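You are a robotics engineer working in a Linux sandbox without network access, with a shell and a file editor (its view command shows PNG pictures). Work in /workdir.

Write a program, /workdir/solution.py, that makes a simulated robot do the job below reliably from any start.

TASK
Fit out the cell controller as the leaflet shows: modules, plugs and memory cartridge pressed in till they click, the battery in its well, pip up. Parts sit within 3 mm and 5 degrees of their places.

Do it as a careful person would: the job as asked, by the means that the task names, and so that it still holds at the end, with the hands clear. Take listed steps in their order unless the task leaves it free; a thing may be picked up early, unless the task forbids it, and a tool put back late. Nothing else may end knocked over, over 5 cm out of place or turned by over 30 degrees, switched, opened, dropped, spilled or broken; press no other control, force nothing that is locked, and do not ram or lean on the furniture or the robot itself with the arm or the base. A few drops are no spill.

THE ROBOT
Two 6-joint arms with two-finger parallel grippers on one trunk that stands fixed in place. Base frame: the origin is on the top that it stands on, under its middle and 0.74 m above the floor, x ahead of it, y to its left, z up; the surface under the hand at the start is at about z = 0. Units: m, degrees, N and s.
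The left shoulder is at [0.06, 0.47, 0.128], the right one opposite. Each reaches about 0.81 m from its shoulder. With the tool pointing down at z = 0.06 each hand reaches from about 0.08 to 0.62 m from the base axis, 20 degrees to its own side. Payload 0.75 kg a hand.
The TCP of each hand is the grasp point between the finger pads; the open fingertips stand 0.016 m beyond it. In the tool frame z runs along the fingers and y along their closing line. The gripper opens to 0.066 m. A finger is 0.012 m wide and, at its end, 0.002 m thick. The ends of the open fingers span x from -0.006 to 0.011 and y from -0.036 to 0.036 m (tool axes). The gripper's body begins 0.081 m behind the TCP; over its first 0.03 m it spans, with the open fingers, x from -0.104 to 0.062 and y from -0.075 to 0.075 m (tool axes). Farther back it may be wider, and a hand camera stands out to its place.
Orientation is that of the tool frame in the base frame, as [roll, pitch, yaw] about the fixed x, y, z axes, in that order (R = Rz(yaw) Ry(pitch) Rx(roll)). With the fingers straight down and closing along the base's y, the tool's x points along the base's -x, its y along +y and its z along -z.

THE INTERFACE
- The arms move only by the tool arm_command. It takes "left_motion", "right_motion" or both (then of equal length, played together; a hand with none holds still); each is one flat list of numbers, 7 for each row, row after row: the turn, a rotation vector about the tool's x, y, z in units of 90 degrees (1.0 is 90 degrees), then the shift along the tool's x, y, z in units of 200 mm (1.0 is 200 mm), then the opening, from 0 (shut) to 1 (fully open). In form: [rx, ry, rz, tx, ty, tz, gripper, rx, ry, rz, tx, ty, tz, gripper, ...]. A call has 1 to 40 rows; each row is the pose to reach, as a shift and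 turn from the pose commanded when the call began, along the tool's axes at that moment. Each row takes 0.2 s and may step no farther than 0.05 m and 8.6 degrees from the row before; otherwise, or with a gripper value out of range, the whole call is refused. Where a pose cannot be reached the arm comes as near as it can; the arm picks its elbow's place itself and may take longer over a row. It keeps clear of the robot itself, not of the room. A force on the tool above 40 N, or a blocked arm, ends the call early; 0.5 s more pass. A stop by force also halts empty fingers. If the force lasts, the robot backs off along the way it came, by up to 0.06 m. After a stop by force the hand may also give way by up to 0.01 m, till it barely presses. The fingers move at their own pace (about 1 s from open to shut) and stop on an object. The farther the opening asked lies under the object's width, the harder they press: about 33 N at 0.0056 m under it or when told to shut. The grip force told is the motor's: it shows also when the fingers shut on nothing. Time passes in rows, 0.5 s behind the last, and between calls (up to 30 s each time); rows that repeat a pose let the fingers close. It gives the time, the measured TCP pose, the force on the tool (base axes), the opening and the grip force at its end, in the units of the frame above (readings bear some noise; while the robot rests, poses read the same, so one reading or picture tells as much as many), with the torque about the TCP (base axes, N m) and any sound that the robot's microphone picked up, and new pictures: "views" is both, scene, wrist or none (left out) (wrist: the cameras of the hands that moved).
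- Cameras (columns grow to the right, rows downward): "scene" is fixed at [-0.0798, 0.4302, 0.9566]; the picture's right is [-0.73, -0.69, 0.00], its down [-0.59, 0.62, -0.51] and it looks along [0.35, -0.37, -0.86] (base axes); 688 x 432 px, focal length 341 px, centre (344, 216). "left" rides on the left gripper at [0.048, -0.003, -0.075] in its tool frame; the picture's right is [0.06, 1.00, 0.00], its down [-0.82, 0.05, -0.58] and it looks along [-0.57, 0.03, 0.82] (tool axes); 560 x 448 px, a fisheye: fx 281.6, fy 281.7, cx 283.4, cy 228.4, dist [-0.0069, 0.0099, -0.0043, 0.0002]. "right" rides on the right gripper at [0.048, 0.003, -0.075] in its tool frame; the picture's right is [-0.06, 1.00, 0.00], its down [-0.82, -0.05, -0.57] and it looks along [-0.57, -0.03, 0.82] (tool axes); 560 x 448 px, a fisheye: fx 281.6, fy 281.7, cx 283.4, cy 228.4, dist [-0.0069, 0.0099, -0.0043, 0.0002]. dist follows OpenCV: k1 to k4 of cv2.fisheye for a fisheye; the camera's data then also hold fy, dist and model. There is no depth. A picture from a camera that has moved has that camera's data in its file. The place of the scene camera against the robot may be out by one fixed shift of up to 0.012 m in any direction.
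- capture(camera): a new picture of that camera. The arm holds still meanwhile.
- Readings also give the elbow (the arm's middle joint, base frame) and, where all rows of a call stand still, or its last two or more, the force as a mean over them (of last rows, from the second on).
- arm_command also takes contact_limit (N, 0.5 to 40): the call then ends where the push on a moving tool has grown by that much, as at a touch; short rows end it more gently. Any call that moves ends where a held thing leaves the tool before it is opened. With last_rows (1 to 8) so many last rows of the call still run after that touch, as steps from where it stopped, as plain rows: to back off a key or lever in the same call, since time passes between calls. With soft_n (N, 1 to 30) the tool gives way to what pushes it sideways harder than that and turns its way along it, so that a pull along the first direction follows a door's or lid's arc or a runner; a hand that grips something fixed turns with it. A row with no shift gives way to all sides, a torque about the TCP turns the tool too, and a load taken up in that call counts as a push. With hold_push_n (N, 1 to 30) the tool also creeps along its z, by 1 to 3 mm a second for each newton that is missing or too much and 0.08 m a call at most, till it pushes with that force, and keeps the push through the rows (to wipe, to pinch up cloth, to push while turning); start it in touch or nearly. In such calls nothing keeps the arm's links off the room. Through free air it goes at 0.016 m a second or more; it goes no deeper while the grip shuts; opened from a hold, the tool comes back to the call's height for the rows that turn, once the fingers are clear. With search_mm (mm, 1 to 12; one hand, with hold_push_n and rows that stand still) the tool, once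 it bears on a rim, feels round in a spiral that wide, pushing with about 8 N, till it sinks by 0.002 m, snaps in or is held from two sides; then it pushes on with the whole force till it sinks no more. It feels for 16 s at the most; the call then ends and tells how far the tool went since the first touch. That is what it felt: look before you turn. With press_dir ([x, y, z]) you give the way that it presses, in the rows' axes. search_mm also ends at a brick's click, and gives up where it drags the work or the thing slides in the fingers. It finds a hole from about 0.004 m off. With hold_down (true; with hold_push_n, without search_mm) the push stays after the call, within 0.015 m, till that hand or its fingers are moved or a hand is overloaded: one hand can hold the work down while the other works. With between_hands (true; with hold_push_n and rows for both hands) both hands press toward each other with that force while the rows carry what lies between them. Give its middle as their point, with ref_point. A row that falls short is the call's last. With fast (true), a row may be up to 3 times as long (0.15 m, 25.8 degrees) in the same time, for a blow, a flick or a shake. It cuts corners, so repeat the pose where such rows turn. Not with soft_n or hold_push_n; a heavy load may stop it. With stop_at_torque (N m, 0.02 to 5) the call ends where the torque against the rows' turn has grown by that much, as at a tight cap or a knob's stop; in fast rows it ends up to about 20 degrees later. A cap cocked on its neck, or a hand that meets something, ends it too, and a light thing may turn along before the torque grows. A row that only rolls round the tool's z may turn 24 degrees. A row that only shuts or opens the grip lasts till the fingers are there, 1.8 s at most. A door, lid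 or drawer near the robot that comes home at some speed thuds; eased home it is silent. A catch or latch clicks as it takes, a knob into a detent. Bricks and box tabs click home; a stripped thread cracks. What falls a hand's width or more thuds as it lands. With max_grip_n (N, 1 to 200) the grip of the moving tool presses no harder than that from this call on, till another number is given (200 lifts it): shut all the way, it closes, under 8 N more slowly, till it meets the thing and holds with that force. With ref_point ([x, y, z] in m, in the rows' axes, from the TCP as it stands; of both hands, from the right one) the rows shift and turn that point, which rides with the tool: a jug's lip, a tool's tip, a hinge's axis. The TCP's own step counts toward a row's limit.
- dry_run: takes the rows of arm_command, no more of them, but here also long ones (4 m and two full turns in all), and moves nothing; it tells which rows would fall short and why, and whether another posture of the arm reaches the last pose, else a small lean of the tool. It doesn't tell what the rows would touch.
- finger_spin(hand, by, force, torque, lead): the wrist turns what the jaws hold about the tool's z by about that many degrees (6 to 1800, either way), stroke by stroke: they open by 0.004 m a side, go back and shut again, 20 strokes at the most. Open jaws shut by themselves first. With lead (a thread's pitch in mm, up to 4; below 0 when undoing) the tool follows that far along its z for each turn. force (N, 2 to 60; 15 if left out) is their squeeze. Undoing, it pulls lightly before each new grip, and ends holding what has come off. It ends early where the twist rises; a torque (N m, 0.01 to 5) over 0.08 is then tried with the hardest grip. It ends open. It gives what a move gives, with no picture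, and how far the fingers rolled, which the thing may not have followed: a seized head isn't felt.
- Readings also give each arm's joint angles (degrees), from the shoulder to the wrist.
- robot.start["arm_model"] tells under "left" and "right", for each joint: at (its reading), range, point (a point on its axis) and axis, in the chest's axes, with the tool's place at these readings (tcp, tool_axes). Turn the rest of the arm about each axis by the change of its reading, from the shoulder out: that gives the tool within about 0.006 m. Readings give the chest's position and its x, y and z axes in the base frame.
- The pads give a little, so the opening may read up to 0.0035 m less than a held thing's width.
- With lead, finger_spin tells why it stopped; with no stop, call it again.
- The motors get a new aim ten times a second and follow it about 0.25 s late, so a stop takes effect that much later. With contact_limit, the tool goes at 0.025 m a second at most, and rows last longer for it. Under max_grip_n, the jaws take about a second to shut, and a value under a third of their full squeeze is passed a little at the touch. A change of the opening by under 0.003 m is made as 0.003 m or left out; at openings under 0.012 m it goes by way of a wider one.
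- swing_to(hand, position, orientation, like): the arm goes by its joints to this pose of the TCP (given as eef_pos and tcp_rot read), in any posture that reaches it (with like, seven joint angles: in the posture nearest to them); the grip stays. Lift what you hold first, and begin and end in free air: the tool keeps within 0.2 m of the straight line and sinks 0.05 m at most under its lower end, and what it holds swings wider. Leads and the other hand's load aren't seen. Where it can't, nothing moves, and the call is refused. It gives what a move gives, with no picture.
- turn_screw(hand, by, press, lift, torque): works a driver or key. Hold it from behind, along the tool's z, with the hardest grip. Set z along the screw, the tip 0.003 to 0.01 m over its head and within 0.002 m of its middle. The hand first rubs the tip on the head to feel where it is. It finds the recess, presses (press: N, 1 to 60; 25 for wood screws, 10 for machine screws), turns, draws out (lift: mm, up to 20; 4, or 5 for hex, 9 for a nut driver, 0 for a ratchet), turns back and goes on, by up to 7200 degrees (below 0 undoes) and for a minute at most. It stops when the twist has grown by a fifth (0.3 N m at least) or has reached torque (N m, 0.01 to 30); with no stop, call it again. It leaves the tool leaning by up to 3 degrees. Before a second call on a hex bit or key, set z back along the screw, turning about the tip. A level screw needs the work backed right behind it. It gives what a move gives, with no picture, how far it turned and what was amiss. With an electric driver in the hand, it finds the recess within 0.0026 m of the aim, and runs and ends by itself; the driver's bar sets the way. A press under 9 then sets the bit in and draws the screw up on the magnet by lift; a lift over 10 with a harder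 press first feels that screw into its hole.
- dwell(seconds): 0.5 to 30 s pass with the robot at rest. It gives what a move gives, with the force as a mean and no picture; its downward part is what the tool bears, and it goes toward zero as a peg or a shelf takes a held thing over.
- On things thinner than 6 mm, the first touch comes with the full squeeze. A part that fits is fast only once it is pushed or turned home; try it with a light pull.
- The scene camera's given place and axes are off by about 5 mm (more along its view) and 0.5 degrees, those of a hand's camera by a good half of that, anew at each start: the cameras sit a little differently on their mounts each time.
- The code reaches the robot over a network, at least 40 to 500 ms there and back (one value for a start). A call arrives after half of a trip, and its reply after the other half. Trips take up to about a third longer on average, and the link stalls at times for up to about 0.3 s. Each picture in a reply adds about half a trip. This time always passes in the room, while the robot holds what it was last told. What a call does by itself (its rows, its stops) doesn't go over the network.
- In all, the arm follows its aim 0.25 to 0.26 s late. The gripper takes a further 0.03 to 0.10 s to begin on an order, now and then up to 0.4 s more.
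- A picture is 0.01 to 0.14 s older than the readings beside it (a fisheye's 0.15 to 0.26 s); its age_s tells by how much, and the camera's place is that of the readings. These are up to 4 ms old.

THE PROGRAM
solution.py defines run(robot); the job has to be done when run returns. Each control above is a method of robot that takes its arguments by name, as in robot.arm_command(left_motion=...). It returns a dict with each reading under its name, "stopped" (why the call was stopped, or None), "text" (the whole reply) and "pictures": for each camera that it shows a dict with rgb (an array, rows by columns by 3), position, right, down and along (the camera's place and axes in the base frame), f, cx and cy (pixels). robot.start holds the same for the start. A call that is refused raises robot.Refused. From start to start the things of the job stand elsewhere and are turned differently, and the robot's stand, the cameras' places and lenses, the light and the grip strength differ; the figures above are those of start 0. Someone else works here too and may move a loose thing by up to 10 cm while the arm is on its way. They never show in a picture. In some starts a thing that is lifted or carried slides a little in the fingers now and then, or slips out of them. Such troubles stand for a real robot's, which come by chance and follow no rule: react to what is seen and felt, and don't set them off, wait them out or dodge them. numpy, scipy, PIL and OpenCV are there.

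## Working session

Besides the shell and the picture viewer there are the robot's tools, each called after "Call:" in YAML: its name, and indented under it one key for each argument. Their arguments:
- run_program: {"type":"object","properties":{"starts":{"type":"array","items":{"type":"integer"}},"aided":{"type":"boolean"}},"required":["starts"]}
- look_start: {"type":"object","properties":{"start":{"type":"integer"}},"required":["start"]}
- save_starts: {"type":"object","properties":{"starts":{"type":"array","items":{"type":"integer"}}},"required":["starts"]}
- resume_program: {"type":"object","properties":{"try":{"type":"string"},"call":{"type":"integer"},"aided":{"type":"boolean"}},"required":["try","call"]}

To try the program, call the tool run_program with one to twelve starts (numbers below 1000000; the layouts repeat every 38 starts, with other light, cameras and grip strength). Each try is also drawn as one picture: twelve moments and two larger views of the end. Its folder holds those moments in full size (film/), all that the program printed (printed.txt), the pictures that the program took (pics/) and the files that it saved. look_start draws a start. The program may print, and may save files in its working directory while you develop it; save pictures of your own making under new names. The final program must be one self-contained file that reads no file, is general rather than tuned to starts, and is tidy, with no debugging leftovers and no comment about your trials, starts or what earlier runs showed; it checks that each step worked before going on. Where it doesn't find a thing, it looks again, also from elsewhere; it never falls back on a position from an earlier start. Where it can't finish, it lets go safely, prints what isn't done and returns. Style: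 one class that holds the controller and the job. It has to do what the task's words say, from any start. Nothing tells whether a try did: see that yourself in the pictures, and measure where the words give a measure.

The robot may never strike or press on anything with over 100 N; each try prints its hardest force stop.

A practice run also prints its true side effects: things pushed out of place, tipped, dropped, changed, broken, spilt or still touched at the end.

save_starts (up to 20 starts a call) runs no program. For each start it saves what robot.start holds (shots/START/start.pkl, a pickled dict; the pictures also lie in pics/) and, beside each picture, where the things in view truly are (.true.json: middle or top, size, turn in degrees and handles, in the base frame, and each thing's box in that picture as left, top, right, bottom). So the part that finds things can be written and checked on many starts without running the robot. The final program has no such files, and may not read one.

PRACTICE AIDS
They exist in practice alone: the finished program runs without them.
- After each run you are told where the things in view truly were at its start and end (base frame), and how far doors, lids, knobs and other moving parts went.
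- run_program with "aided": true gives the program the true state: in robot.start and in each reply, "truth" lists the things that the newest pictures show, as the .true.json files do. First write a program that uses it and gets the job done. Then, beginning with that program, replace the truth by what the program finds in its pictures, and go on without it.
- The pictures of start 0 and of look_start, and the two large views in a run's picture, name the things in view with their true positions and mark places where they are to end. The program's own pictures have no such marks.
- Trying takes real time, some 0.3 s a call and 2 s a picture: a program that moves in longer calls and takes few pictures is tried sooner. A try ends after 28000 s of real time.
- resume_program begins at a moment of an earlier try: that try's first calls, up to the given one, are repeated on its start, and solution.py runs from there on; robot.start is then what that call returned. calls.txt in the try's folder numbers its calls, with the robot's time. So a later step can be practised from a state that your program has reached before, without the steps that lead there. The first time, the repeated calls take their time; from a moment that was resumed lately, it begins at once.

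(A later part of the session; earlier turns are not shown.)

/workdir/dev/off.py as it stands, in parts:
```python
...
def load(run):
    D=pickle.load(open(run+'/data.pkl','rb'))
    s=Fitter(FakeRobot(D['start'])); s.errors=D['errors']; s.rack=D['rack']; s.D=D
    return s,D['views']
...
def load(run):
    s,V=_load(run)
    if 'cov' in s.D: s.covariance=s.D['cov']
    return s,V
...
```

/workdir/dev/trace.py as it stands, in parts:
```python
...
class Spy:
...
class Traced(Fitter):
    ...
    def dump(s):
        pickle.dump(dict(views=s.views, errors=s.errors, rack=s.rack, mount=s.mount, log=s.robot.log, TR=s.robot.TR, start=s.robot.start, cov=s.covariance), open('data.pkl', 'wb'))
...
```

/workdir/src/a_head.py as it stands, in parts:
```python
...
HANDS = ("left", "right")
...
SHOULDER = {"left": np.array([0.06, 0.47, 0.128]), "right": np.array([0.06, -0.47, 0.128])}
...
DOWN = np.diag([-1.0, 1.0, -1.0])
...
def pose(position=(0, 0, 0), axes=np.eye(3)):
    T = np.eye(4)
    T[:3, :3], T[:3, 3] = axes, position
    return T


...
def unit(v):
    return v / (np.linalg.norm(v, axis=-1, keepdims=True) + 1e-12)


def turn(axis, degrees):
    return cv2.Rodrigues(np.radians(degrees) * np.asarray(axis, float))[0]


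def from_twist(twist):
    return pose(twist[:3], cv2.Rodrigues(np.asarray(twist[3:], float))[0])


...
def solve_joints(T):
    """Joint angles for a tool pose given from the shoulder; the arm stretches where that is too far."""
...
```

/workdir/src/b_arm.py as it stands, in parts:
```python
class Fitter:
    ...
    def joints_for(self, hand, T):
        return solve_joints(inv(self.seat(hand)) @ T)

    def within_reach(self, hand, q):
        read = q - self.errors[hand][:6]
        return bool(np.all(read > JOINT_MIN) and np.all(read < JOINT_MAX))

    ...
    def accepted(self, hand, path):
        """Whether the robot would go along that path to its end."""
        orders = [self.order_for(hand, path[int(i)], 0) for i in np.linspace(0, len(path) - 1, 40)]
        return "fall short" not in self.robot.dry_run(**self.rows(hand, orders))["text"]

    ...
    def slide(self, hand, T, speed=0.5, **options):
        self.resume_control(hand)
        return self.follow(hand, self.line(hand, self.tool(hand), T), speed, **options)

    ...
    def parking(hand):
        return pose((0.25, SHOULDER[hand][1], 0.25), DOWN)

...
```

```bash
cd /workdir && cat src/g_work.py dev/trace.py dev/off.py dev/build.sh dev/lg.py dev/s1.py
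```

```text
    # ---------------------------------------------------------------- taking and setting down

    def sight_part(self, view, name):
        """Corrects the place of a part that the hand hovers over."""
        before = self.where[name]
        self.review(view)
        if self.missing():
            raise Trouble("something has been moved")
        score, T = self.match(view, name, [before], 0.012)[0]
        T, edges = self.fit_lying(view, name, T, 2.5)
        self.note_pose("hover %.2f %.2f" % (score, edges), name, T)  #D
        if score < 0.3 or edges < 0.4 or score + edges < 1:
            self.inspected.discard(name)
            raise Trouble("it does not lie as it did")
        if "module" in name and T[2, 2] > 0.9:
            self.note("lettering %.2f" % self.lettering(view, T))  #D
            if self.lettering(view, T) < -0.5:
                self.where[name] = T @ pose(axes=turn(Z, 180))
                raise Trouble("it faces the other way")
        self.where[name] = T

    def pick(self, hand, name, tool):
        """Takes a part, after a last look at it from above the grip."""
        grip = inv(tool) @ self.where[name]
        width = self.gap(name, grip)
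        self.widen(hand, width + 0.014)
        self.travel(hand, self.hover(name, self.where[name], tool), views="wrist")
        for _ in range(3):
            self.sight_part(self.picture(hand), name)
            tool = self.where[name] @ inv(grip)
            above = self.hover(name, self.where[name], tool)
            if np.linalg.norm(to_twist(inv(self.tool(hand)) @ above) / TWIST_UNIT) < 4:
                break
            self.require(self.slide(hand, above, views="wrist"))
        lower = pose(-0.008 * Z) @ above
        self.follow(hand, self.line(hand, self.tool(hand), lower, 3) + self.line(hand, lower, tool)[1:], 0.35)
        self.note("down", to_twist(inv(tool) @ self.tool(hand)) / TWIST_UNIT)  #D
        there = np.linalg.norm((self.tool(hand) - tool)[:3, 3]) < 0.004
        if there:
            self.set_fingers(hand, 0)
            self.note("shut", self.reply[hand + "_grip_width"], width)  #D
        if not there or abs(self.reply[hand + "_grip_width"] - width + 0.001) > 0.0035:
            self.set_fingers(hand, width + 0.014)
            self.slide(hand, above)
            self.inspected.discard(name)
            raise Trouble("the grip has missed")
        self.load, self.origin = name, self.where.pop(name)
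        self.grip = inv(self.tool(hand)) @ self.origin
        self.grip[1, 3] = 0
        self.first_grip = self.grip
        self.require(self.slide(hand, pose(0.03 * Z) @ tool, views="wrist"))
        self.measure_grip(hand)

    def holding(self, hand):
        return self.reply[hand + "_grip_width"] > self.gap(self.load, self.grip) - 0.006

    def measure_grip(self, hand):
        """Checks that the part is still held, and sees how it sits in the fingers; gives the picture."""
        view = self.picture(hand)
        if not self.holding(hand):
            raise Trouble("it has slipped out")
        whole, lens, tip = dict(view, open=self.unhidden(view, False)), self.lens(hand), pose(0.012 * Z)
        down = -self.tool(hand)[2, :3] * (1, 0, 1)

        def fitted(grip, sigmas):
            seen, _, score = self.fit(whole, inv(lens) @ grip, lambda eye: self.part_edges(self.load, eye), [],
                                      spread(sigmas, inv(grip) @ tip), 30)
            return score, lens @ seen

        score, self.grip = fitted(self.first_grip, [1.2, 0.6, 1.2, 0.4, 1, 0.4])
        slid = [fitted(pose(shift * down) @ tip @ pose(axes=turn(Y, angle)) @ inv(tip) @ self.first_grip, [2, 0.6, 2, 0.5, 4, 0.5])
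                for shift in np.arange(0, 0.021, 0.005) for angle in (-12, 0, 12)]
        merit, grip = max(((s - 0.07 - 0.46 * abs(to_twist(g @ inv(self.first_grip))[4]), g) for s, g in slid), key=lambda f: f[0])
        if merit > score:
            self.first_grip = self.grip = grip
        self.note_grip(hand, score, merit)  #D
        return view

    def set_down(self, hand, goal):
        """Stands the held part on the table."""
        name = self.load
        self.travel(hand, pose(0.025 * Z) @ goal @ inv(self.grip), views="wrist")
        self.measure_grip(hand)
        tool = pose(-0.0015 * Z) @ goal @ inv(self.grip)
        self.slide(hand, tool, 0.25)
        self.note("set", to_twist(inv(tool) @ self.tool(hand)) / TWIST_UNIT, self.reply[hand + "_force"])  #D
        if not self.holding(hand):
            raise Trouble("it has slipped out")
        if self.tool(hand)[2, 3] > tool[2, 3] + 0.008:
            raise Trouble("something is in the way")
        self.release(hand, pose((self.tool(hand) @ self.grip)[:3, 3] * (1, 1, 0) + goal[2, 3] * Z, goal[:3, :3]), 0.014)
        self.require(self.slide(hand, self.hover(name, goal, tool)))

    def release(self, hand, T, play):
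        self.set_fingers(hand, self.gap(self.load, self.grip) + play)
        self.where[self.load], self.load = T, None

    def recover(self):
        """Leaves the working hand empty: a part that it still holds goes back where it came from."""
        hand = self.working
        self.take(self.robot.dwell(seconds=1))
        if self.load and self.holding(hand):
            if self.tool(hand)[2, 3] < 0.12:
                self.slide(hand, pose(0.03 * Z) @ self.tool(hand))
            self.inspected.discard(self.load)
            self.set_down(hand, self.origin)
        elif self.load:
            self.tumbled.add(self.load)
            self.lose(self.load, self.tool(hand)[:3, 3])
            self.load = None
            self.slide(hand, pose(0.04 * Z) @ self.tool(hand))

    # ---------------------------------------------------------------- fitting

    def fit_assembly(self, view, start, sigmas, names, rack=True):
        """Fits the named parts in their seats, with or without the rack, to the picture; gives what fit gives."""
        rack_edges, boxes = self.rack_model()
        solids = [(pose(), boxes)] + [(self.seat_of(name), np.array([(-HALF[name], HALF[name])])) for name in {*self.fitted, *names}]
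        if self.load:
            solids.append((inv(self.lens(view["hand"]) @ start) @ self.grip, np.array([(-HALF[self.load] - MM, HALF[self.load] + MM)])))

        def edges(eye):
            own = [moved_edges(self.seat_of(name), self.part_edges(name, apply(inv(self.seat_of(name)), eye))) for name in names]
            return np.vstack(own + [rack_edges] * rack)

        return self.fit(view, start, edges, solids, spread(sigmas, pose(apply(inv(start), 0.1 * Z))))

    def sight_seat(self, view, name):
        """The rack's pose as this picture shows it at the seat of that part."""
        camera = self.camera(view)
        seen, _, score = self.fit_assembly(view, inv(camera) @ self.rack, [1.5, 1.5, 1.2, 0.4, 0.4, 0.4], self.fitted)
        self.note("seat %.2f" % score, to_twist(inv(self.rack @ self.seat_of(name)) @ camera @ seen @ self.seat_of(name)) / TWIST_UNIT)  #D
        if "module" not in name:
            seen = self.fit_assembly(view, seen, [0.6, 0.6, 0.2, 0.1, 0.1, 0.5], [SEATS[name][0] + " module"], False)[0]
        return camera @ seen

    def line_up(self, hand, goal, height):
        """Brings the held part to that height over its goal by sight; gives the aim that took it there, and the goal as seen."""
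        name, aim = self.load, None
        for count in range(8):
            view = self.measure_grip(hand)
            seen = self.sight_seat(view, name) @ inv(self.rack) @ goal
            above = pose(height * Z) @ seen @ inv(self.grip)
            q = self.joints_for(hand, above)
            miss = apply(self.tool(hand) @ self.grip, -HALF[name] * Z) - apply(above @ self.grip, -HALF[name] * Z)
            self.note("miss", miss / MM, (q - self.joints(hand)))  #D
            if aim is not None and np.hypot(*miss[:2]) < (0.2 + 0.08 * count) * MM and abs(q - self.joints(hand)).max() < 1:
                break
            if aim is None or np.linalg.norm(miss) > 0.004:
                aim, way = q, np.where(self.joints_for(hand, pose(-0.01 * Z) @ above) > q, 1.0, -1.0)
                over = pose(max(miss[2], 0.004) * Z) @ above
                self.require(self.follow(hand, self.line(hand, self.tool(hand), over, 3) + self.line(hand, over, pose(0.003 * Z) @ above)[1:], 0.4))
            else:
                aim = aim + (1 if count < 3 else 0.7) * (q - self.joints(hand))
            self.settle(hand, aim, way, views="wrist")
        return aim, seen

    def lower(self, hand, aim, start, depths, force=0):
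        """Goes straight down from the joint angles start, which that aim led to, and adds a push."""
        tool = self.tool(hand, start)
        path = [aim - start + self.joints_for(hand, pose(-depth * Z) @ tool) for depth in depths]
        return self.send(hand, [self.order_for(hand, q, self.way[hand], -force * Z) for q in path + path[-1:]])

    def push_home(self, hand, aim, start, depth):
        """Pushes harder and harder till the part snaps in, then eases off; tells whether it did."""
        for force in range(0, 53, 4):
            last = self.snapped
            if not self.lower(hand, aim, start, [depth], force) or last:
                break
            self.note("push", force, "%.1f" % ((self.tool(hand)[2, 3] - self.tool(hand, start)[2, 3] + depth) / MM), self.reply[hand + "_force"], self.snapped)  #D
        self.resume_control(hand)
        self.send(hand, [self.order_for(hand, self.joints(hand), 0, -3 * Z)] * 2)
        return self.snapped

    def insert(self, hand, goal):
        """Puts the held part into its seat and lets go."""
        name = self.load
        entry = (RACK_TOP if "module" in name else MODULE_TOP) * MM + HALF[name][2] - goal[2, 3]
        height = entry + 0.005
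        self.travel(hand, pose((0.066 if "module" in name else height + 0.015) * Z) @ goal @ inv(self.grip), views="wrist")
        for count in range(5):
            aim, seen = self.line_up(hand, goal, height)
            start = self.joints(hand)
            depth = (self.tool(hand) @ self.grip - seen)[2, 3]
            self.snapped = False
            self.lower(hand, aim, start, np.linspace(0, depth - entry + 0.006, 10))
            sunk = entry - (self.tool(hand) @ self.grip - seen)[2, 3]
            self.note("sunk %.1f" % (sunk / MM), self.reply[hand + "_force"]); self.note_true(hand)  #D
            if (sunk > 0.002 or count > 1) and hand not in self.adrift:
                if "battery" in name:
                    self.lower(hand, aim, start, np.linspace(depth - entry + 0.006, depth + 0.002, 6))
                else:
                    self.push_home(hand, aim, start, depth)
                self.measure_grip(hand)
                self.note("after", apply(inv(seen), (self.tool(hand) @ self.grip)[:3, 3]) / MM)  #D
                if self.snapped or (self.tool(hand) @ self.grip - seen)[2, 3] < entry - 0.003:
                    self.release(hand, goal, 0.007)
                    self.require(self.slide(hand, pose(0.04 * Z) @ self.tool(hand), views="wrist"))
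                    return
            self.require(self.slide(hand, pose((height + 0.003) * Z) @ seen @ inv(self.grip), 0.3, views="wrist"))
        raise Trouble("it does not go in")

    def press(self, hand, name):
        """Presses a part that stands in its seat home with the shut fingertips."""
        self.set_fingers(hand, 0)
        spot = apply(self.sight_seat(self.picture(hand), name) @ self.seat_of(name), HALF[name] * Z + 0.016 * Y * ("module" in name))
        axes = levelled(self.tool(hand)[:3, :3])
        tool = pose(spot - axes @ (0.002, 0, 0.0165), axes)
        self.require(self.slide(hand, pose(0.02 * Z) @ tool))
        self.require(self.slide(hand, pose(0.01 * Z) @ tool, 0.2))
        start = self.joints(hand)
        self.lower(hand, start, start, np.linspace(0, 0.01, 6))
        self.push_home(hand, start, start, 0.01)
        self.require(self.slide(hand, pose(0.03 * Z) @ tool))

    def sits(self, hand, name):
        """Whether the part is seen in its seat."""
        view = self.picture(hand)
        start = inv(self.camera(view)) @ self.sight_seat(view, name)
        seen, _, score = self.fit_assembly(view, start, [1.5, 1.5, 1.5, 0.3, 0.3, 1], [name], False)
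        miss = (seen @ self.seat_of(name) - start @ self.seat_of(name))[:3, 3]
        self.note("sits %.2f" % score, inv(start)[:3, :3] @ miss / MM, "match %.2f" % self.match(view, name, [self.camera(view) @ start @ self.seat_of(name)], 0.002)[0][0])  #D
        return score > 0.3 and np.linalg.norm(miss) < 0.003

    # ---------------------------------------------------------------- the job

    def install(self, name):
        """Brings one part into its seat, by way of as many grips as it takes."""
        troubles = 0
        for _ in range(30):
            try:
                if self.load:
                    self.recover()
                if self.missing():
                    self.survey()
                if name not in self.inspected:
                    self.inspect(name)
                    continue
                hand, tool, goal, fitting = self.plan(name)
                self.note("PLAN", name, hand, "tilt %.0f" % np.degrees(np.arcsin(tool[2, 0])), self.where[name][:2, 3], goal[:3, 3], round(goal[2, 2]), fitting)  #D
                self.pick(hand, name, tool)
                if not fitting:
                    self.set_down(hand, goal)
                    continue
                self.insert(hand, goal)
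                if not self.snapped and "battery" not in name:
                    self.press(hand, name)
                self.sits(hand, name)  #D
                if self.snapped or ("battery" in name and self.sits(hand, name)):
                    self.fitted.append(name)
                    self.note_pose("DONE", name, goal)  #D
                    return
                raise Trouble("it has not gone home")
            except Trouble as trouble:
                self.note("TROUBLE", name, trouble)  #D
                troubles += 1
                if troubles > 8:
                    raise
        raise Trouble("it cannot be brought to its seat")

    def finish(self):
        """Lets go safely and takes the hands clear."""
        for _ in range(3):
            try:
                self.recover()
                self.travel(self.working, self.parking(self.working))
                return
            except (Trouble, self.robot.Refused):
                continue

    def work(self):
        try:
            self.find_workplace()
            for hand in sorted(HANDS, key=lambda h: h != self.working):
                self.calibrate_arm(hand)
            for name in PARTS:
                self.install(name)
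        except (Trouble, self.robot.Refused) as trouble:
            print(f"Stopped, since {trouble}.")
        self.finish()
        left = [name for name in PARTS if name not in self.fitted]
        print("Not fitted: " + ", ".join(left) if left else "All parts are fitted.")


def run(robot):
    Fitter(robot).work()


import pickle, time, sys, traceback, re
np.set_printoptions(precision=2, suppress=True, linewidth=200)
LOG = open('log.txt', 'w')
class Spy:
    def __init__(s, robot):
        s.r = robot; s.start = robot.start; s.Refused = robot.Refused; s.log = []; s.n = 0; s.t = 0
        s.TR = {t['name']: t for t in robot.start.get('truth') or []}; s.fresh = set()
    def __getattr__(s, name):
        def f(**kw):
            s.n += 1
            r = getattr(s.r, name)(**kw)
            s.log.append((name, kw, {k: v for k, v in r.items() if k != 'pictures'}))
            s.t = r.get('t', s.t)
            if r.get('pictures'):
                s.TR.update({t['name']: t for t in r.get('truth') or []}); s.fresh = {t['name'] for t in r.get('truth') or []}
            x = [l for l in r['text'].split('\n') if not re.match(r'(t:|left_|right_|chest|left joints|right joints|truth)', l)]
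            if name != 'dry_run' and (r.get('stopped') or any('heard' in l or 'reach' in l for l in x)):
                print(s.n, '   !!', name, ' | '.join(x)[:260], file=LOG, flush=True)
            return r
        return f
class Traced(Fitter):
    views = []
    def note(s, *a):
        print(s.robot.n, *[round(float(x), 4) if isinstance(x, (float, np.floating)) else np.array2string(x, precision=3 if abs(x).max() < 1 and len(x) < 4 else 2) if isinstance(x, np.ndarray) else x for x in a], file=LOG, flush=True)
    def err(s, name, T):
        t = s.robot.TR.get(name)
        if t is None or T is None: return ''
        return 'err %s%s tilt %.0f/%s' % (np.round((T[:3, 3] - t['centre']) / MM, 1), '' if name in s.robot.fresh else '?', np.degrees(np.arccos(np.clip(T[2, 2], -1, 1))), t['tilt'])
    def note_pose(s, tag, name, T):
        s.note(tag, name, s.err(name, T), 't=%.0f' % s.robot.t if tag == 'DONE' else '')
    def note_grip(s, hand, score, merit):
        s.note('grip %.2f %.2f%s' % (score, merit, ' SLID' if merit > score else ''), np.round(s.grip[:3, 3] / MM, 1), s.err(s.load, s.tool(hand) @ s.grip))
    def note_true(s, hand):
        pass
    def picture(s, hand):
        v = Fitter.picture(s, hand)
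        s.views.append(dict({k: x for k, x in v.items() if k not in ('smooth', 'open', 'rgb')}, jpg=cv2.imencode('.png', v['rgb'])[1] if KEEP else None, tag=sys._getframe(1).f_code.co_name, n=s.robot.n, truth=dict(s.robot.TR), load=s.load, grip=s.grip, first_grip=s.first_grip, where=dict(s.where), fitted=list(s.fitted), errors={h: e.copy() for h, e in s.errors.items()}, rack=s.rack, leaflet=s.leaflet, table=dict(s.table_colour), tumbled=set(s.tumbled)))
        return v
    def dump(s):
        pickle.dump(dict(views=s.views, errors=s.errors, rack=s.rack, mount=s.mount, log=s.robot.log, TR=s.robot.TR, start=s.robot.start, cov=s.covariance), open('data.pkl', 'wb'))
KEEP = True
def run(robot):
    s = Traced(Spy(robot))
    try:
        s.work()
    except Exception:
        s.note(traceback.format_exc()); print('exception')
    finally:
        s.note('END t=%.0f cpu=%.0f' % (s.robot.t, time.process_time())); s.dump()
import sys, pickle, time, glob, json
SRC=sorted(glob.glob('/workdir/src/*.py'))
exec(''.join(open(f).read() for f in SRC))
np.set_printoptions(precision=3, suppress=True, linewidth=200)
class FakeRobot:
    def __init__(s,start): s.start=start
def load(run):
    D=pickle.load(open(run+'/data.pkl','rb'))
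    s=Fitter(FakeRobot(D['start'])); s.errors=D['errors']; s.rack=D['rack']; s.D=D
    return s,D['views']
def save(name,rgb): cv2.imwrite(name,np.ascontiguousarray(np.clip(rgb,0,255).astype(np.uint8)[...,::-1]))
def grid(im,xs,ys,step,label=2):
    im=np.ascontiguousarray(np.clip(im,0,255).astype(np.uint8))
    for k in range(int(np.ceil(min(xs)/step)),int(max(xs)/step)+1):
        c=int(np.argmin(abs(xs-k*step))); im[::3,c]=(255,255,0) if k else (255,0,0)
        if k%label==0: cv2.putText(im,'%d'%round(k*step*1000),(c-8,10),0,.33,(255,255,255))
    for k in range(int(np.ceil(min(ys)/step)),int(max(ys)/step)+1):
        c=int(np.argmin(abs(ys-k*step))); im[c,::3]=(255,255,0) if k else (255,0,0)
        if k%label==0: cv2.putText(im,'%d'%round(k*step*1000),(0,c+3),0,.33,(255,255,255))
    return im
def ready(s,v):
    v=dict(v); v['smooth']=cv2.GaussianBlur(v['rgb'].astype(np.float32),(0,0),0.7); v['open']=s.unhidden(v); return v
_load=load
def load(run):
    s,V=_load(run)
    if 'cov' in s.D: s.covariance=s.D['cov']
    return s,V
PAL={'table':(0,110,110),'grey':(170,170,170),'blue':(40,90,255),'red':(255,30,30),'green':(40,220,40),'yellow':(255,255,0),'purple':(190,60,255),'orange':(255,150,0)}
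def classim(s,v):
    m=s.colours(v); return sum(m[k][...,None]*np.array(PAL[k]) for k in m)
def crop(s,v,n,T,size=150,rgb=None,edges=None):
    M=inv(s.camera(v))@T; c=s.project(v,M[:3,3]); r=1.15*np.linalg.norm(HALF[n])*v['f']/np.linalg.norm(M[:3,3])+3
    S=size/(2*r); A=np.array([[S,0,size/2-S*c[0]],[0,S,size/2-S*c[1]]])
    im=cv2.warpAffine(v['rgb'] if rgb is None else rgb,A,(size,size),flags=cv2.INTER_CUBIC)
    E=s.part_edges(n,inv(M)[:3,3]) if edges is None else edges
    for u,e in zip(s.project(v,apply(M,E[:,:3]))*S+A[:,2],E):
        cv2.circle(im,np.int32(u*16),10,(255,255,255) if e[2]>0 else (255,0,255),-1,cv2.LINE_AA,4)
    return np.ascontiguousarray(im[::-1,::-1])
def sheet(ims,cols,name='tmp/m.png'):
    ims=list(ims)+[ims[0]*0]*(-len(ims)%cols); save(name,np.vstack([np.hstack(ims[i:i+cols]) for i in range(0,len(ims),cols)]))
def restore(s,v):
    v=dict(v); v['rgb']=cv2.imdecode(v['jpg'],1)
    s.errors=v['errors']; s.rack=v['rack']; s.leaflet=v['leaflet']; s.where=dict(v['where']); s.fitted=list(v['fitted']); s.load=v['load']; s.grip=v['grip']; s.first_grip=v['first_grip']; s.table_colour=dict(v['table']); s.tumbled=set(v['tumbled'])
    h=v['hand']; s.reading[h]=v['reading']; s.lash[h]=np.zeros(6); s.working=h
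    s.reply=dict(s.reply); s.reply[h+'_grip_width']=v['width']
    v=ready(s,v); s.picture=lambda hand: v
    return v
def at(V,n): return [v for v in V if v['n']<=n][-1]
Fitter.note=lambda s,*a: print(*a) if getattr(s,'loud',0) else None
Fitter.note_pose=lambda s,tag,n,T: s.note(tag,n,None if T is None else T[:3,3])
Fitter.note_grip=lambda s,h,a,b: setattr(s,'gs',(a,b))
#!/bin/bash
# usage: build.sh [extra files...]  -> traced solution ; build.sh final -> clean solution
cd /workdir
if [ "$1" = final ]; then cat src/*.py | grep -v '#D$' > solution.py; else cat src/*.py dev/trace.py "$@" > solution.py; fi
python3 -m py_compile solution.py && wc -l solution.py
import pickle,sys,re
D=pickle.load(open(sys.argv[1]+'/data.pkl','rb'))
a,b=(int(sys.argv[2]),int(sys.argv[3])) if len(sys.argv)>2 else (0,9999)
for i,(n,kw,r) in enumerate(D['log']):
    if not a<=i+1<=b: continue
    x=[l for l in r['text'].split('\n') if not re.match(r'(t:|left_|right_|chest|left joints|right joints|truth)',l)]
    h='left' if 'left_motion' in kw or kw.get('hand')=='left' else 'right'
    if x or len(sys.argv)>2: print(i+1,n,h,len(kw.get(h+'_motion',[]))//7,r.get('t'),r.get(h+'_eef_pos'),r.get(h+'_force'),r.get(h+'_grip_width'),r.get(h+'_joint angles') if len(sys.argv)>4 else '',r['stopped'],' | '.join(x)[:400])
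exec(open('dev/off.py').read())
ims=[]
for r,ns in (('015_start5',(395,398,403,425)),('015_start1',(340,350,354,356))):
    s,V=load('runs/'+r)
    for n in ns:
        v=restore(s,at(V,n)); name='backup battery'
        if s.load: s.measure_grip(v['hand']); T=s.tool(v['hand'])@s.grip
        else: T=s.where[name]
        ims.append(crop(s,v,name,T,380))
sheet(ims,4)
```

```bash
cd /workdir && ls runs runs/015_start1 && ls start0/pics && sed -n 1,140p runs/015_start1/log.txt | cut -c1-170
```

```text
runs:
002_start1
004_start0
005_start0
006_start1
006_start2
006_start3
007_start0
007_start1
007_start2
007_start3
007_start4
007_start8
008_start1
009_start0
009_start11
009_start17
009_start2
009_start22
009_start24
009_start3
009_start35
009_start5
009_start8
010_start3
010_start8
011_start0
011_start1
012_start0
013_start1
013_start3
013_start8
014_start1
014_start8
015_start1
015_start35
015_start5
015_start8

runs/015_start1:
calls.txt
data.pkl
film
film.png
log.txt
pics
printed.txt
solution.py
000_left.json
000_left.png
000_right.json
000_right.png
000_scene.json
000_scene.png
6 rack 0.73 False
7 rack 0.00 0
8 rack 0.71 [-1.11  1.16 -0.26  0.34 -0.02 -0.01]
8 leaflet [  0.58  -0.03 -92.15] 1.0626 1.636 0.0
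10 rack 0.74 [1.29 2.09 1.67 0.09 0.13 0.44]
12 rack 0.77 [-0.47  0.65  1.07  0.49 -0.4  -0.03]
14 rack 0.76 [ 0.26 -0.39  0.1  -0.02 -0.05 -0.2 ]
16 rack 0.76 [ 1.01 -1.57 -1.61 -0.29 -0.11 -0.28]
18 rack 0.74 [-0.09 -0.61 -0.66 -0.28  0.2  -0.04]
20 rack 0.75 [ 2.25 -0.33 -0.66 -0.05 -0.47 -0.1 ]
22 rack 0.77 [ 0.28  2.2   0.1   0.04 -0.18 -0.24]
24 rack 0.75 [ 1.15 -1.94 -0.87 -0.45 -0.25  0.02]
27 rack 0.76 [ 12.09 -10.13  11.41  -0.6   -1.11  -1.52]
29 rack 0.74 [ 2.43  3.37 -0.68  0.24 -0.55 -0.05]
31 rack 0.75 [-2.47  2.91  2.41  0.64  0.71  0.1 ]
33 rack 0.74 [-0.22  1.99 -1.24  0.15  0.05  0.08]
35 rack 0.76 [-0.83  0.12 -0.86 -0.06  0.43 -0.17]
37 rack 0.73 [ 1.15 -0.81 -0.56 -0.2  -0.1  -0.22]
39 rack 0.74 [ 3.01  4.02  1.07  0.9  -0.64 -0.6 ]
41 rack 0.74 [ 0.08 -0.3  -0.19 -0.06 -0.06  0.14]
43 spot red terminal plug err [ 3.8 -4.   0. ] tilt 90/90 
43 spot backup battery err [ 5.4 -2.7 -0.5] tilt 0/0 
43 spot memory cartridge err [ 7.  -3.1  0. ] tilt 90/90 
43 spot power module err [ 4.8 -6.5  0. ] tilt 90/90 
45 spot blue terminal plug err [-4.1 -7.4  0. ] tilt 90/90 
45 spot output module err [-3.2 -5.1  0. ] tilt 90/90 
45 spot analogue module err [-5.7 -7.3  0. ] tilt 90/90 
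45 spot safety module err [-1.6 -6.5  0. ] tilt 90/90 
45 spot yellow terminal plug err [-6.4 -5.3  0. ] tilt 90/90 
47 spot green terminal plug err [-5.4 -2.1  0. ] tilt 90/90 
50 spot input module err [ 6.6 -5.5  0. ] tilt 90/90 
50 spot orange supply plug err [ 6.3 -7.2  0. ] tilt 90/90 
50 spot processor module err [ 7.4 -7.7 -0. ] tilt 90/90 
52 inspect 1.65 15.7 power module err [ 3.6 -5.7 -0. ] tilt 90/90 
54 PLAN power module left tilt 35 [0.354 0.15 ] [0.369 0.15  0.029] 1 False
55 hover 0.97 0.89 power module err [ 3.4 -6.  -0. ] tilt 90/90 
56 down [-0.17  0.31 -0.36  0.01 -0.21 -0.11]
57 shut 0.0514 0.052
58 grip 0.87 0.80 [2.4 0.1 7.5] err [ 3.7 -5.7 -1.6] tilt 90/90
59 grip 0.79 0.72 [2.3 0.1 7.8] err [ 4.1 -7.9  1.3] tilt 0/1
60 set [-2.7  -0.25 -1.58  0.05 -0.38  0.55] [-2.8, 0.6, 9.7]
64 PLAN power module left tilt 0 [0.369 0.15 ] [0.296 0.011 0.041] 1 True
65 hover 0.87 0.75 power module err [ 3.8 -6.8  0. ] tilt 0/0 
65 lettering 0.97
66 down [-0.    0.6  -0.25 -0.05  0.03  0.02]
67 shut 0.0514 0.052
68 grip 0.81 0.74 [ 1.4  0.1 17.7] err [ 3.8 -6.1 -1. ] tilt 0/0
69 grip 0.78 0.71 [ 1.4  0.2 17.7] err [ 1.5 -4.5 -0.1] tilt 0/1
69 seat 0.74 [-0.97  0.56 -0.51  0.15  0.2   0.04]
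69 miss [-0.44 -0.48 49.07] [-0.17  1.38  7.07  0.52 -8.69 -0.15]
71 grip 0.77 0.71 [ 1.5  0.1 17.6] err [ 1.5 -5.3  0.9] tilt 0/1
71 seat 0.74 [-0.25  0.4   0.45  0.11  0.06  0.02]
71 miss [ 0.12  0.6  -2.82] [ 0.03 -0.21 -0.19 -0.15  0.21 -0.  ]
72 grip 0.78 0.71 [ 1.5  0.1 17.6] err [ 1.7 -4.4  0.1] tilt 0/1
72 seat 0.74 [-0.28  0.45 -0.24  0.17  0.13 -0.05]
72 miss [ 0.18  1.34 -0.93] [-0.1   0.04 -0.26  0.03  0.05  0.02]
73 grip 0.79 0.72 [ 1.5  0.1 17.6] err [ 1.4 -3.8 -0.7] tilt 0/0
73 seat 0.74 [-0.94 -0.05 -1.05  0.09  0.26 -0.04]
73 miss [0.45 0.21 1.03] [-0.08  0.17 -0.1   0.06  0.07 -0.11]
74 grip 0.80 0.73 [ 1.5  0.1 17.6] err [ 1.4 -4.4 -1.4] tilt 0/0
74 seat 0.72 [-1.32 -0.05 -1.23  0.13  0.32 -0.05]
74 miss [ 0.4  -0.97  1.53] [-0.05  0.17 -0.01  0.13  0.18 -0.1 ]
75 grip 0.78 0.71 [ 1.5  0.1 17.6] err [ 1.  -4.6 -0.4] tilt 0/1
75 seat 0.74 [-0.19 -0.01 -0.5   0.13  0.13 -0.06]
75 miss [-0.09  0.18 -1.19] [-0.01 -0.05 -0.15  0.01  0.16  0.11]
76 sunk 2.2 [2.1, -3.5, 5.5]
77 push 0 6.0 [1.3, -2.5, 11.1] False
78 push 4 5.6 [0.9, -3.1, 13.2] False
79 push 8 4.9 [-3.9, 4.9, 10.9] False
80 push 12 4.7 [-4.4, 8.7, 10.0] False
81 push 16 4.5 [0.3, -0.5, 14.4] False
82 push 20 4.5 [1.7, -2.4, 18.5] False
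83 push 24 4.0 [1.0, -0.9, 21.8] False
84    !! arm_command heard: snap
84 push 28 0.7 [1.7, -3.6, 24.4] True
87 grip 0.76 0.69 [ 1.4  0.1 17.5] err [ 1.2 -4.6 -0.5] tilt 1/0
87 after [-0.173  0.213 -0.182]
89 seat 0.53 [-0.07 -0.53 -0.4   0.05  0.12 -0.1 ]
89 sits 0.68 [ 0.184  0.109 -0.138] match 0.41
89 DONE power module err [ 1.  -5.   0.2] tilt 0/0 t=209
91 inspect 1.82 12.8 processor module err [ 7.4 -7.5 -0. ] tilt 90/90 
93 PLAN processor module left tilt 35 [0.437 0.324] [0.346 0.136 0.029] 1 False
94 hover 0.93 0.81 processor module err [ 6.6 -7.3 -0. ] tilt 90/90 
95 down [-0.21  0.22 -0.12 -0.06  0.01  0.26]
96 shut 0.0512 0.052
97 grip 0.89 0.82 [2.8 0.2 7.3] err [ 6.5 -7.2 -1.2] tilt 90/90
98 grip 0.87 0.80 [2.8 0.2 7.4] err [ 4.8 -5.4  0.8] tilt 0/1
99 set [-2.75  0.34 -1.28  0.02  0.03 -0.18] [-1.7, 1.1, 7.7]
103 PLAN processor module left tilt 0 [0.346 0.136] [ 0.295 -0.038  0.041] 1 True
104 hover 0.77 0.63 processor module err [ 3.8 -5.3  0. ] tilt 0/0 
104 lettering 1.41
105 down [-1.16  0.27 -0.34 -0.06 -0.05 -0.07]
106 shut 0.0512 0.052
107 grip 0.65 0.59 [ 1.4  0.3 18.4] err [ 4.2 -5.7 -0.8] tilt 0/0
108 grip 0.61 0.54 [ 1.4  0.2 18.2] err [ 0.1 -5.2 -0.8] tilt 0/0
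108 seat 0.73 [ 0.16 -0.23 -0.74  0.06  0.04 -0.08]
108 miss [ 1.12  0.78 48.6 ] [-0.22  0.02  9.25  0.2  -8.99 -0.3 ]
110 grip 0.65 0.58 [ 1.4  0.3 18.1] err [ 0.3 -4.9 -0.8] tilt 0/1
110 seat 0.70 [-0.42  0.44 -0.29  0.1   0.14 -0.08]
110 miss [-0.22  0.72 -3.79] [ 0.04  0.   -0.73 -0.12  0.6   0.2 ]
111 grip 0.63 0.57 [ 1.5  0.3 18.1] err [ 0.4 -4.4 -0.8] tilt 0/1
111 seat 0.72 [-0.35  0.41 -0.65  0.13  0.12  0.06]
111 miss [-0.191 -0.842  0.568] [ 0.03 -0.11  0.31  0.06 -0.12 -0.34]
112 grip 0.64 0.57 [ 1.4  0.3 18.1] err [ 0.5 -6.4  0.9] tilt 0/1
112 seat 0.71 [ 0.96  0.21  0.62  0.09 -0.11 -0.09]
112 miss [ 0.08  1.79 -2.  ] [-0.05 -0.11 -0.18 -0.07 -0.14  0.09]
113 grip 0.64 0.58 [ 1.4  0.3 18.1] err [-0.3 -4.8 -0.4] tilt 0/1
113 seat 0.73 [-0.28 -0.06 -0.43  0.1   0.13 -0.07]
113 miss [ 0.539 -0.189  0.719] [-0.11 -0.07  0.27  0.17 -0.17  0.08]
114 grip 0.66 0.59 [ 1.4  0.2 18.1] err [ 0.2 -4.8 -0.7] tilt 0/1
114 seat 0.72 [-0.25  0.02 -0.33  0.09  0.14  0.  ]
114 miss [ 0.14 -0.2   1.34] [-0.    0.32 -0.34 -0.01  0.28 -0.05]
115 sunk 2.7 [2.5, -7.0, 11.3]
116 push 0 5.2 [2.9, -6.4, 13.4] False
117 push 4 5.2 [-6.1, 10.2, 10.0] False
118 push 8 5.2 [2.1, -5.5, 15.9] False
119 push 12 5.1 [1.9, -4.4, 15.5] False
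120 push 16 4.7 [-7.1, 13.2, 12.4] False
121 push 20 4.7 [3.2, -7.2, 19.9] False
122 push 24 4.7 [1.2, -3.8, 23.2] False
123    !! arm_command heard: snap
123 push 28 0.9 [1.1, -4.2, 24.3] True
126 grip 0.65 0.59 [ 1.4  0.3 17.9] err [ 0.2 -4.3 -0.3] tilt 0/1
126 after [-0.426  0.083 -0.167]
128 seat 0.55 [ 0.47 -0.87 -0.66 -0.1   0.18 -0.15]
128 sits 0.63 [-0.46   0.007  0.116] match 0.16
128 DONE processor module err [ 0.1 -5.   0.2] tilt 0/1 t=292
130 inspect 1.58 12.8 input module err [ 6.3 -6.2  0. ] tilt 90/90 
132 PLAN input module left tilt 35 [0.29  0.246] [0.177 0.103 0.029] 1 False
133 hover 0.72 0.82 input module err [ 6.4 -5.9  0. ] tilt 90/90 
134 down [ 0.5  -0.55 -0.06  0.03 -0.03  0.24]
135 shut 0.051 0.052
136 grip 0.89 0.83 [2.6 0.2 7.5] err [ 5.8 -5.4 -0.5] tilt 90/90
137 grip 0.74 0.67 [2.3 0.2 8.2] err [ 2.5 -3.7 -0.4] tilt 1/1
138 set [-2.39  0.56  0.01 -0.28 -0.06  0.01] [-1.0, 1.0, 8.4]
143 PLAN input module right tilt 0 [0.177 0.102] [ 0.294 -0.078  0.041] 1 True
144 hover 0.50 0.72 input module err [ 4.9 -3.3  0. ] tilt 0/0 
144 lettering 1.15
145 hover 0.41 0.56 input module err [ 4.3 -2.   0. ] tilt 0/0 
145 TROUBLE input module it does not lie as it did
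```

View /workdir/start0/pics/000_scene.png

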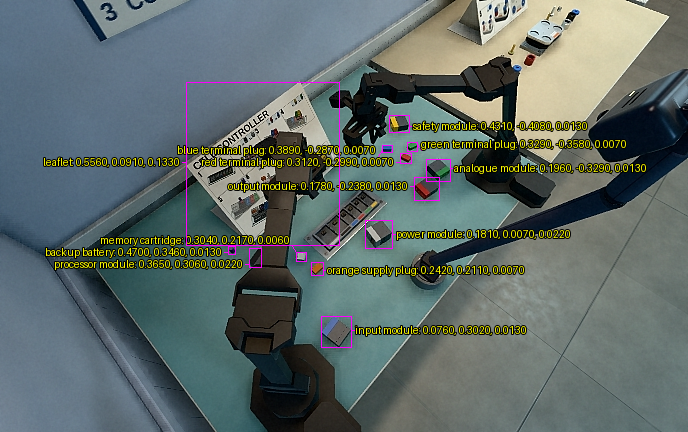

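```bash
cd /workdir && cat > dev/t1.py <<'E'
exec(open('dev/off.py').read())
import re
for r in ('015_start1','015_start5','015_start8','015_start35'):
    D=pickle.load(open('runs/'+r+'/data.pkl','rb'))
    n=0;bad=0
    for i,(name,kw,rep) in enumerate(D['log']):
        if name=='dry_run':
            n+=1
            if 'fall short' in rep['text']:
                bad+=1
                if bad<3 or bad%25==0: print(r,i+1,rep['text'][:700].replace('\n',' | '))
    print(r,n,bad)
E
python3 dev/t1.py
```

```text
015_start1 632 right hand would fall short: row 26, 27, 28, 29, 30, 31, 32, 33, 34, 35, 36, 37, 38, 39, 40 (row 26: the arm would meet the robot's body; short by 0.004 m and 2.0 degrees; no clear posture reaches the last pose from here; it does with the tool turned by [-12.0, -4.0, 8.0] degrees about the base axes)
015_start1 633 right hand would fall short: row 26, 27, 28, 29, 30, 31, 32, 33, 34, 35, 36, 37, 38, 39, 40 (row 26: the arm would meet the robot's body; short by 0.004 m and 2.0 degrees; no clear posture reaches the last pose from here; it does with the tool turned by [-12.0, -4.0, 8.0] degrees about the base axes)
015_start1 656 right hand would fall short: row 26, 27, 28, 29, 30, 31, 32, 33, 34, 35, 36, 37, 38, 39, 40 (row 26: the arm would meet the robot's body; short by 0.004 m and 2.0 degrees; no clear posture reaches the last pose from here; it does with the tool turned by [-12.0, -4.0, 8.0] degrees about the base axes)
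015_start1 681 right hand would fall short: row 26, 27, 28, 29, 30, 31, 32, 33, 34, 35, 36, 37, 38, 39, 40 (row 26: the arm would meet the robot's body; short by 0.004 m and 2.0 degrees; no clear posture reaches the last pose from here; it does with the tool turned by [-12.0, -4.0, 8.0] degrees about the base axes)
015_start1 178 72
015_start5 682 right hand would fall short: row 35, 36, 37, 38, 39, 40 (row 35: the arm would meet the robot's body; short by 0.014 m and 1.0 degrees; no clear posture reaches the last pose from here; it does with the tool turned by [-17.0, 3.0, -25.0] degrees about the base axes)
015_start5 683 right hand would fall short: row 35, 36, 37, 38, 39, 40 (row 35: the arm would meet the robot's body; short by 0.014 m and 1.0 degrees; no clear posture reaches the last pose from here; it does with the tool turned by [-17.0, 3.0, -25.0] degrees about the base axes)
015_start5 706 right hand would fall short: row 35, 36, 37, 38, 39, 40 (row 35: the arm would meet the robot's body; short by 0.014 m and 1.0 degrees; no clear posture reaches the last pose from here; it does with the tool turned by [-17.0, 3.0, -25.0] degrees about the base axes)
015_start5 731 right hand would fall short: row 35, 36, 37, 38, 39, 40 (row 35: the arm would meet the robot's body; short by 0.014 m and 1.0 degrees; no clear posture reaches the last pose from here; it does with the tool turned by [-17.0, 3.0, -25.0] degrees about the base axes)
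015_start5 756 right hand would fall short: row 34, 35, 36, 37, 38, 39, 40 (row 34: the arm would meet the robot's body; short by 0.004 m and 0.0 degrees; no clear posture reaches the last pose from here; it does with the tool turned by [-12.0, 2.0, -9.0] degrees about the base axes)
015_start5 781 right hand would fall short: row 35, 36, 37, 38, 39, 40 (row 35: the arm would meet the robot's body; short by 0.014 m and 1.0 degrees; no clear posture reaches the last pose from here; it does with the tool turned by [-17.0, 3.0, -25.0] degrees about the base axes)
015_start5 806 right hand would fall short: row 34, 35, 36, 37, 38, 39, 40 (row 34: the arm would meet the robot's body; short by 0.004 m and 0.0 degrees; no clear posture reaches the last pose from here; it does with the tool turned by [-12.0, 2.0, -9.0] degrees about the base axes)
015_start5 266 144
015_start8 464 left hand would fall short: row 33, 34, 35, 36, 37, 38, 39, 40 (row 33: the arm would meet the robot's body; short by 0.006 m and 12.0 degrees; no clear posture reaches the last pose from here; it does with the tool turned by [5.0, -11.0, 9.0] degrees about the base axes)
015_start8 465 left hand would fall short: row 33, 34, 35, 36, 37, 38, 39, 40 (row 33: the arm would meet the robot's body; short by 0.006 m and 12.0 degrees; no clear posture reaches the last pose from here; it does with the tool turned by [5.0, -11.0, 9.0] degrees about the base axes)
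015_start8 488 left hand would fall short: row 33, 34, 35, 36, 37, 38, 39, 40 (row 33: the arm would meet the robot's body; short by 0.006 m and 12.0 degrees; no clear posture reaches the last pose from here; it does with the tool turned by [5.0, -11.0, 9.0] degrees about the base axes)
015_start8 513 left hand would fall short: row 33, 34, 35, 36, 37, 38, 39, 40 (row 33: the arm would meet the robot's body; short by 0.006 m and 12.0 degrees; no clear posture reaches the last pose from here; it does with the tool turned by [5.0, -11.0, 9.0] degrees about the base axes)
015_start8 166 72
015_start35 371 left hand would fall short: row 30, 31, 32, 33, 34, 35, 36, 37, 38, 39, 40 (row 30: the arm would meet the robot's body; short by 0.002 m and 5.0 degrees; no clear posture reaches the last pose from here; it does with the tool turned by [21.0, -14.0, 17.0] degrees about the base axes)
015_start35 372 left hand would fall short: row 30, 31, 32, 33, 34, 35, 36, 37, 38, 39, 40 (row 30: the arm would meet the robot's body; short by 0.002 m and 5.0 degrees; no clear posture reaches the last pose from here; it does with the tool turned by [21.0, -14.0, 17.0] degrees about the base axes)
015_start35 395 left hand would fall short: row 30, 31, 32, 33, 34, 35, 36, 37, 38, 39, 40 (row 30: the arm would meet the robot's body; short by 0.002 m and 5.0 degrees; no clear posture reaches the last pose from here; it does with the tool turned by [21.0, -14.0, 17.0] degrees about the base axes)
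015_start35 420 left hand would fall short: row 30, 31, 32, 33, 34, 35, 36, 37, 38, 39, 40 (row 30: the arm would meet the robot's body; short by 0.002 m and 5.0 degrees; no clear posture reaches the last pose from here; it does with the tool turned by [21.0, -14.0, 17.0] degrees about the base axes)
015_start35 199 67
```

```bash
cd /workdir && cat > dev/t2.py <<'E'
exec(open('dev/off.py').read())
import re
seen=set()
for r in sorted(glob.glob('runs/01[345]*'))+sorted(glob.glob('runs/009*')):
    try: D=pickle.load(open(r+'/data.pkl','rb'))
    except Exception as e: continue
    if 'start' not in D or 'log' not in D: continue
    last=D['start']
    for i,(name,kw,rep) in enumerate(D['log']):
        if 'left_eef_pos' in rep and name!='dry_run': last=rep
        if name=='dry_run' and 'fall short' in rep['text']:
            h='left' if 'left_motion' in kw else 'right'
            T0=pose(last[h+'_eef_pos'],Rotation.from_euler('xyz',last[h+'_tcp_rot'],degrees=True).as_matrix())
            rows=np.reshape(kw[h+'_motion'],(-1,7))
            m=re.search(r'\(row (\d+): ([^;]*);',rep['text']); k=int(m.group(1))-1
            T=T0@from_twist(np.r_[rows[k,3:6]*.2,rows[k,:3]*np.pi/2])
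            q=solve_joints(pose(-SHOULDER[h])@T)
            key=(h,tuple(np.round(q/6)))
            if key in seen: continue
            seen.add(key)
            p=T[:3,3]-SHOULDER[h]*(1,1,0)
            print(r[5:],i+1,h,k,np.round(q),np.round(T[:3,3],3),'r=%.3f'%np.hypot(*p[:2]),np.round(T[:3,2],2),m.group(2)[-16:])
E
python3 dev/t2.py
```

```text
013_start1 227 right 19 [ 34.  -6. 142.  15.  75.  12.] [ 0.148 -0.35   0.051] r=0.149 [-0.54 -0.06 -0.84] the robot's body
013_start1 228 right 33 [ 65. -34. 156.  -0.  55. -42.] [ 0.121 -0.34   0.05 ] r=0.144 [ 0.02  0.04 -1.  ] the robot's body
013_start1 229 right 34 [ 79. -18. 149. -10.  64. 157.] [ 0.118 -0.338  0.044] r=0.144 [ 0.1  -0.28 -0.95] the robot's body
013_start1 230 right 35 [ 79. -15. 149. -10.  62. -22.] [ 0.117 -0.335  0.034] r=0.147 [ 0.1  -0.28 -0.95] the robot's body
013_start1 231 right 29 [ 47. -20. 146.  11.  69.  25.] [ 0.133 -0.34   0.061] r=0.149 [-0.3  -0.07 -0.95] the robot's body
013_start1 232 right 17 [  27.   -5.  140.   17.   79. -101.] [ 0.16  -0.356  0.059] r=0.152 [-0.6   0.02 -0.8 ] the robot's body
013_start3 99 right 19 [ 49. -27. 150.   5.  61.  44.] [ 0.152 -0.339  0.063] r=0.160 [-0.09  0.02 -1.  ] the robot's body
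013_start3 101 right 29 [  42.  -19.  147.   14.   66. -147.] [ 0.143 -0.336  0.058] r=0.158 [-0.31  0.01 -0.95] the robot's body
013_start3 103 right 18 [ 41. -18. 146.  14.  66.  32.] [ 0.147 -0.335  0.058] r=0.160 [-0.31  0.01 -0.95] the robot's body
014_start1 527 right 22 [ 41.  -6. 143.  14.  73.  17.] [ 0.134 -0.346  0.044] r=0.145 [-0.51 -0.14 -0.85] the robot's body
014_start1 528 right 32 [ 65. -35. 155.  -1.  58. -41.] [ 0.124 -0.338  0.06 ] r=0.147 [ 0.03  0.03 -1.  ] the robot's body
014_start1 531 right 18 [ 40. -19. 147.  12.  68.  17.] [ 0.143 -0.348  0.056] r=0.148 [-0.33 -0.02 -0.95] the robot's body
014_start1 532 right 16 [  29.   -9.  142.   17.   76. -100.] [ 0.157 -0.352  0.062] r=0.153 [-0.52  0.02 -0.85] the robot's body
014_start8 329 left 29 [-104.  -20.  157.   58.   28.   89.] [0.082 0.22  0.046] r=0.251 [ 0.29 -0.49 -0.82] the robot's body
015_start35 371 left 29 [-125.  -23.  154.   38.   60.   48.] [0.063 0.289 0.06 ] r=0.182 [ 0.48 -0.24 -0.84] the robot's body
015_start5 682 right 34 [101.  -5. 159. -61.  66. 156.] [ 0.193 -0.323  0.049] r=0.198 [ 0.82 -0.07 -0.57] the robot's body
015_start5 687 right 33 [ 83. -19. 158. -48.  51. -54.] [ 0.195 -0.328  0.042] r=0.196 [ 0.58 -0.05 -0.81] the robot's body
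015_start8 464 left 32 [-105.  -20.  158.   60.   27.   90.] [0.075 0.219 0.042] r=0.251 [ 0.27 -0.51 -0.82] the robot's body
```

```bash
cd /workdir && cat > dev/t3run.py <<'E'

def run(robot):
    s = Traced(Spy(robot)); out = []
    rng = np.random.default_rng(int(abs(robot.start['left_eef_pos'][0]) * 1e4))
    for h in HANDS: s.slide(h, s.parking(h), 1.0)
    for h in HANDS:
        n = 0
        while n < 260:
            a = rng.uniform(-np.pi, np.pi)
            if n % 4 == 3: p = np.r_[rng.uniform(0.04, 0.16) * np.array([np.cos(a), np.sin(a)]), rng.uniform(0.01, 0.1)]; out_dir = unit(p * (1, 1, 0))
            else: p = SHOULDER[h] * (1, 1, 0) + np.r_[rng.uniform(0.1, 0.3) * np.array([np.cos(a), np.sin(a)]), rng.uniform(0.01, 0.1)]; out_dir = unit((p - SHOULDER[h]) * (1, 1, 0))
            if p[0] < -0.08: continue
            R = turn(Z, rng.uniform(0, 360)) @ turn(Y, rng.uniform(0, 58)) @ turn(Z, rng.uniform(0, 360)) @ DOWN
            T = pose(p, R); A = pose(0.08 * out_dir + 0.08 * Z) @ T
            q, qa = s.joints_for(h, T), s.joints_for(h, A)
            if not (s.within_reach(h, q) and s.within_reach(h, qa)) or (n % 4 != 3 and q[2] < 138): continue
            n += 1
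            path = list(np.linspace(s.command[h], qa, 11)[1:]) + list(np.linspace(qa, q, 31)[1:])
            try: text = s.robot.r.dry_run(**s.rows(h, path))['text']
            except robot.Refused as e: text = 'REFUSED ' + str(e)
            out.append((h, np.array(path), text))
    pickle.dump(out, open('dry.pkl', 'wb'))
    print(sum('fall short' in o[2] for o in out), len(out))
E
dev/build.sh dev/t3run.py
```

```text
1564 solution.py
```

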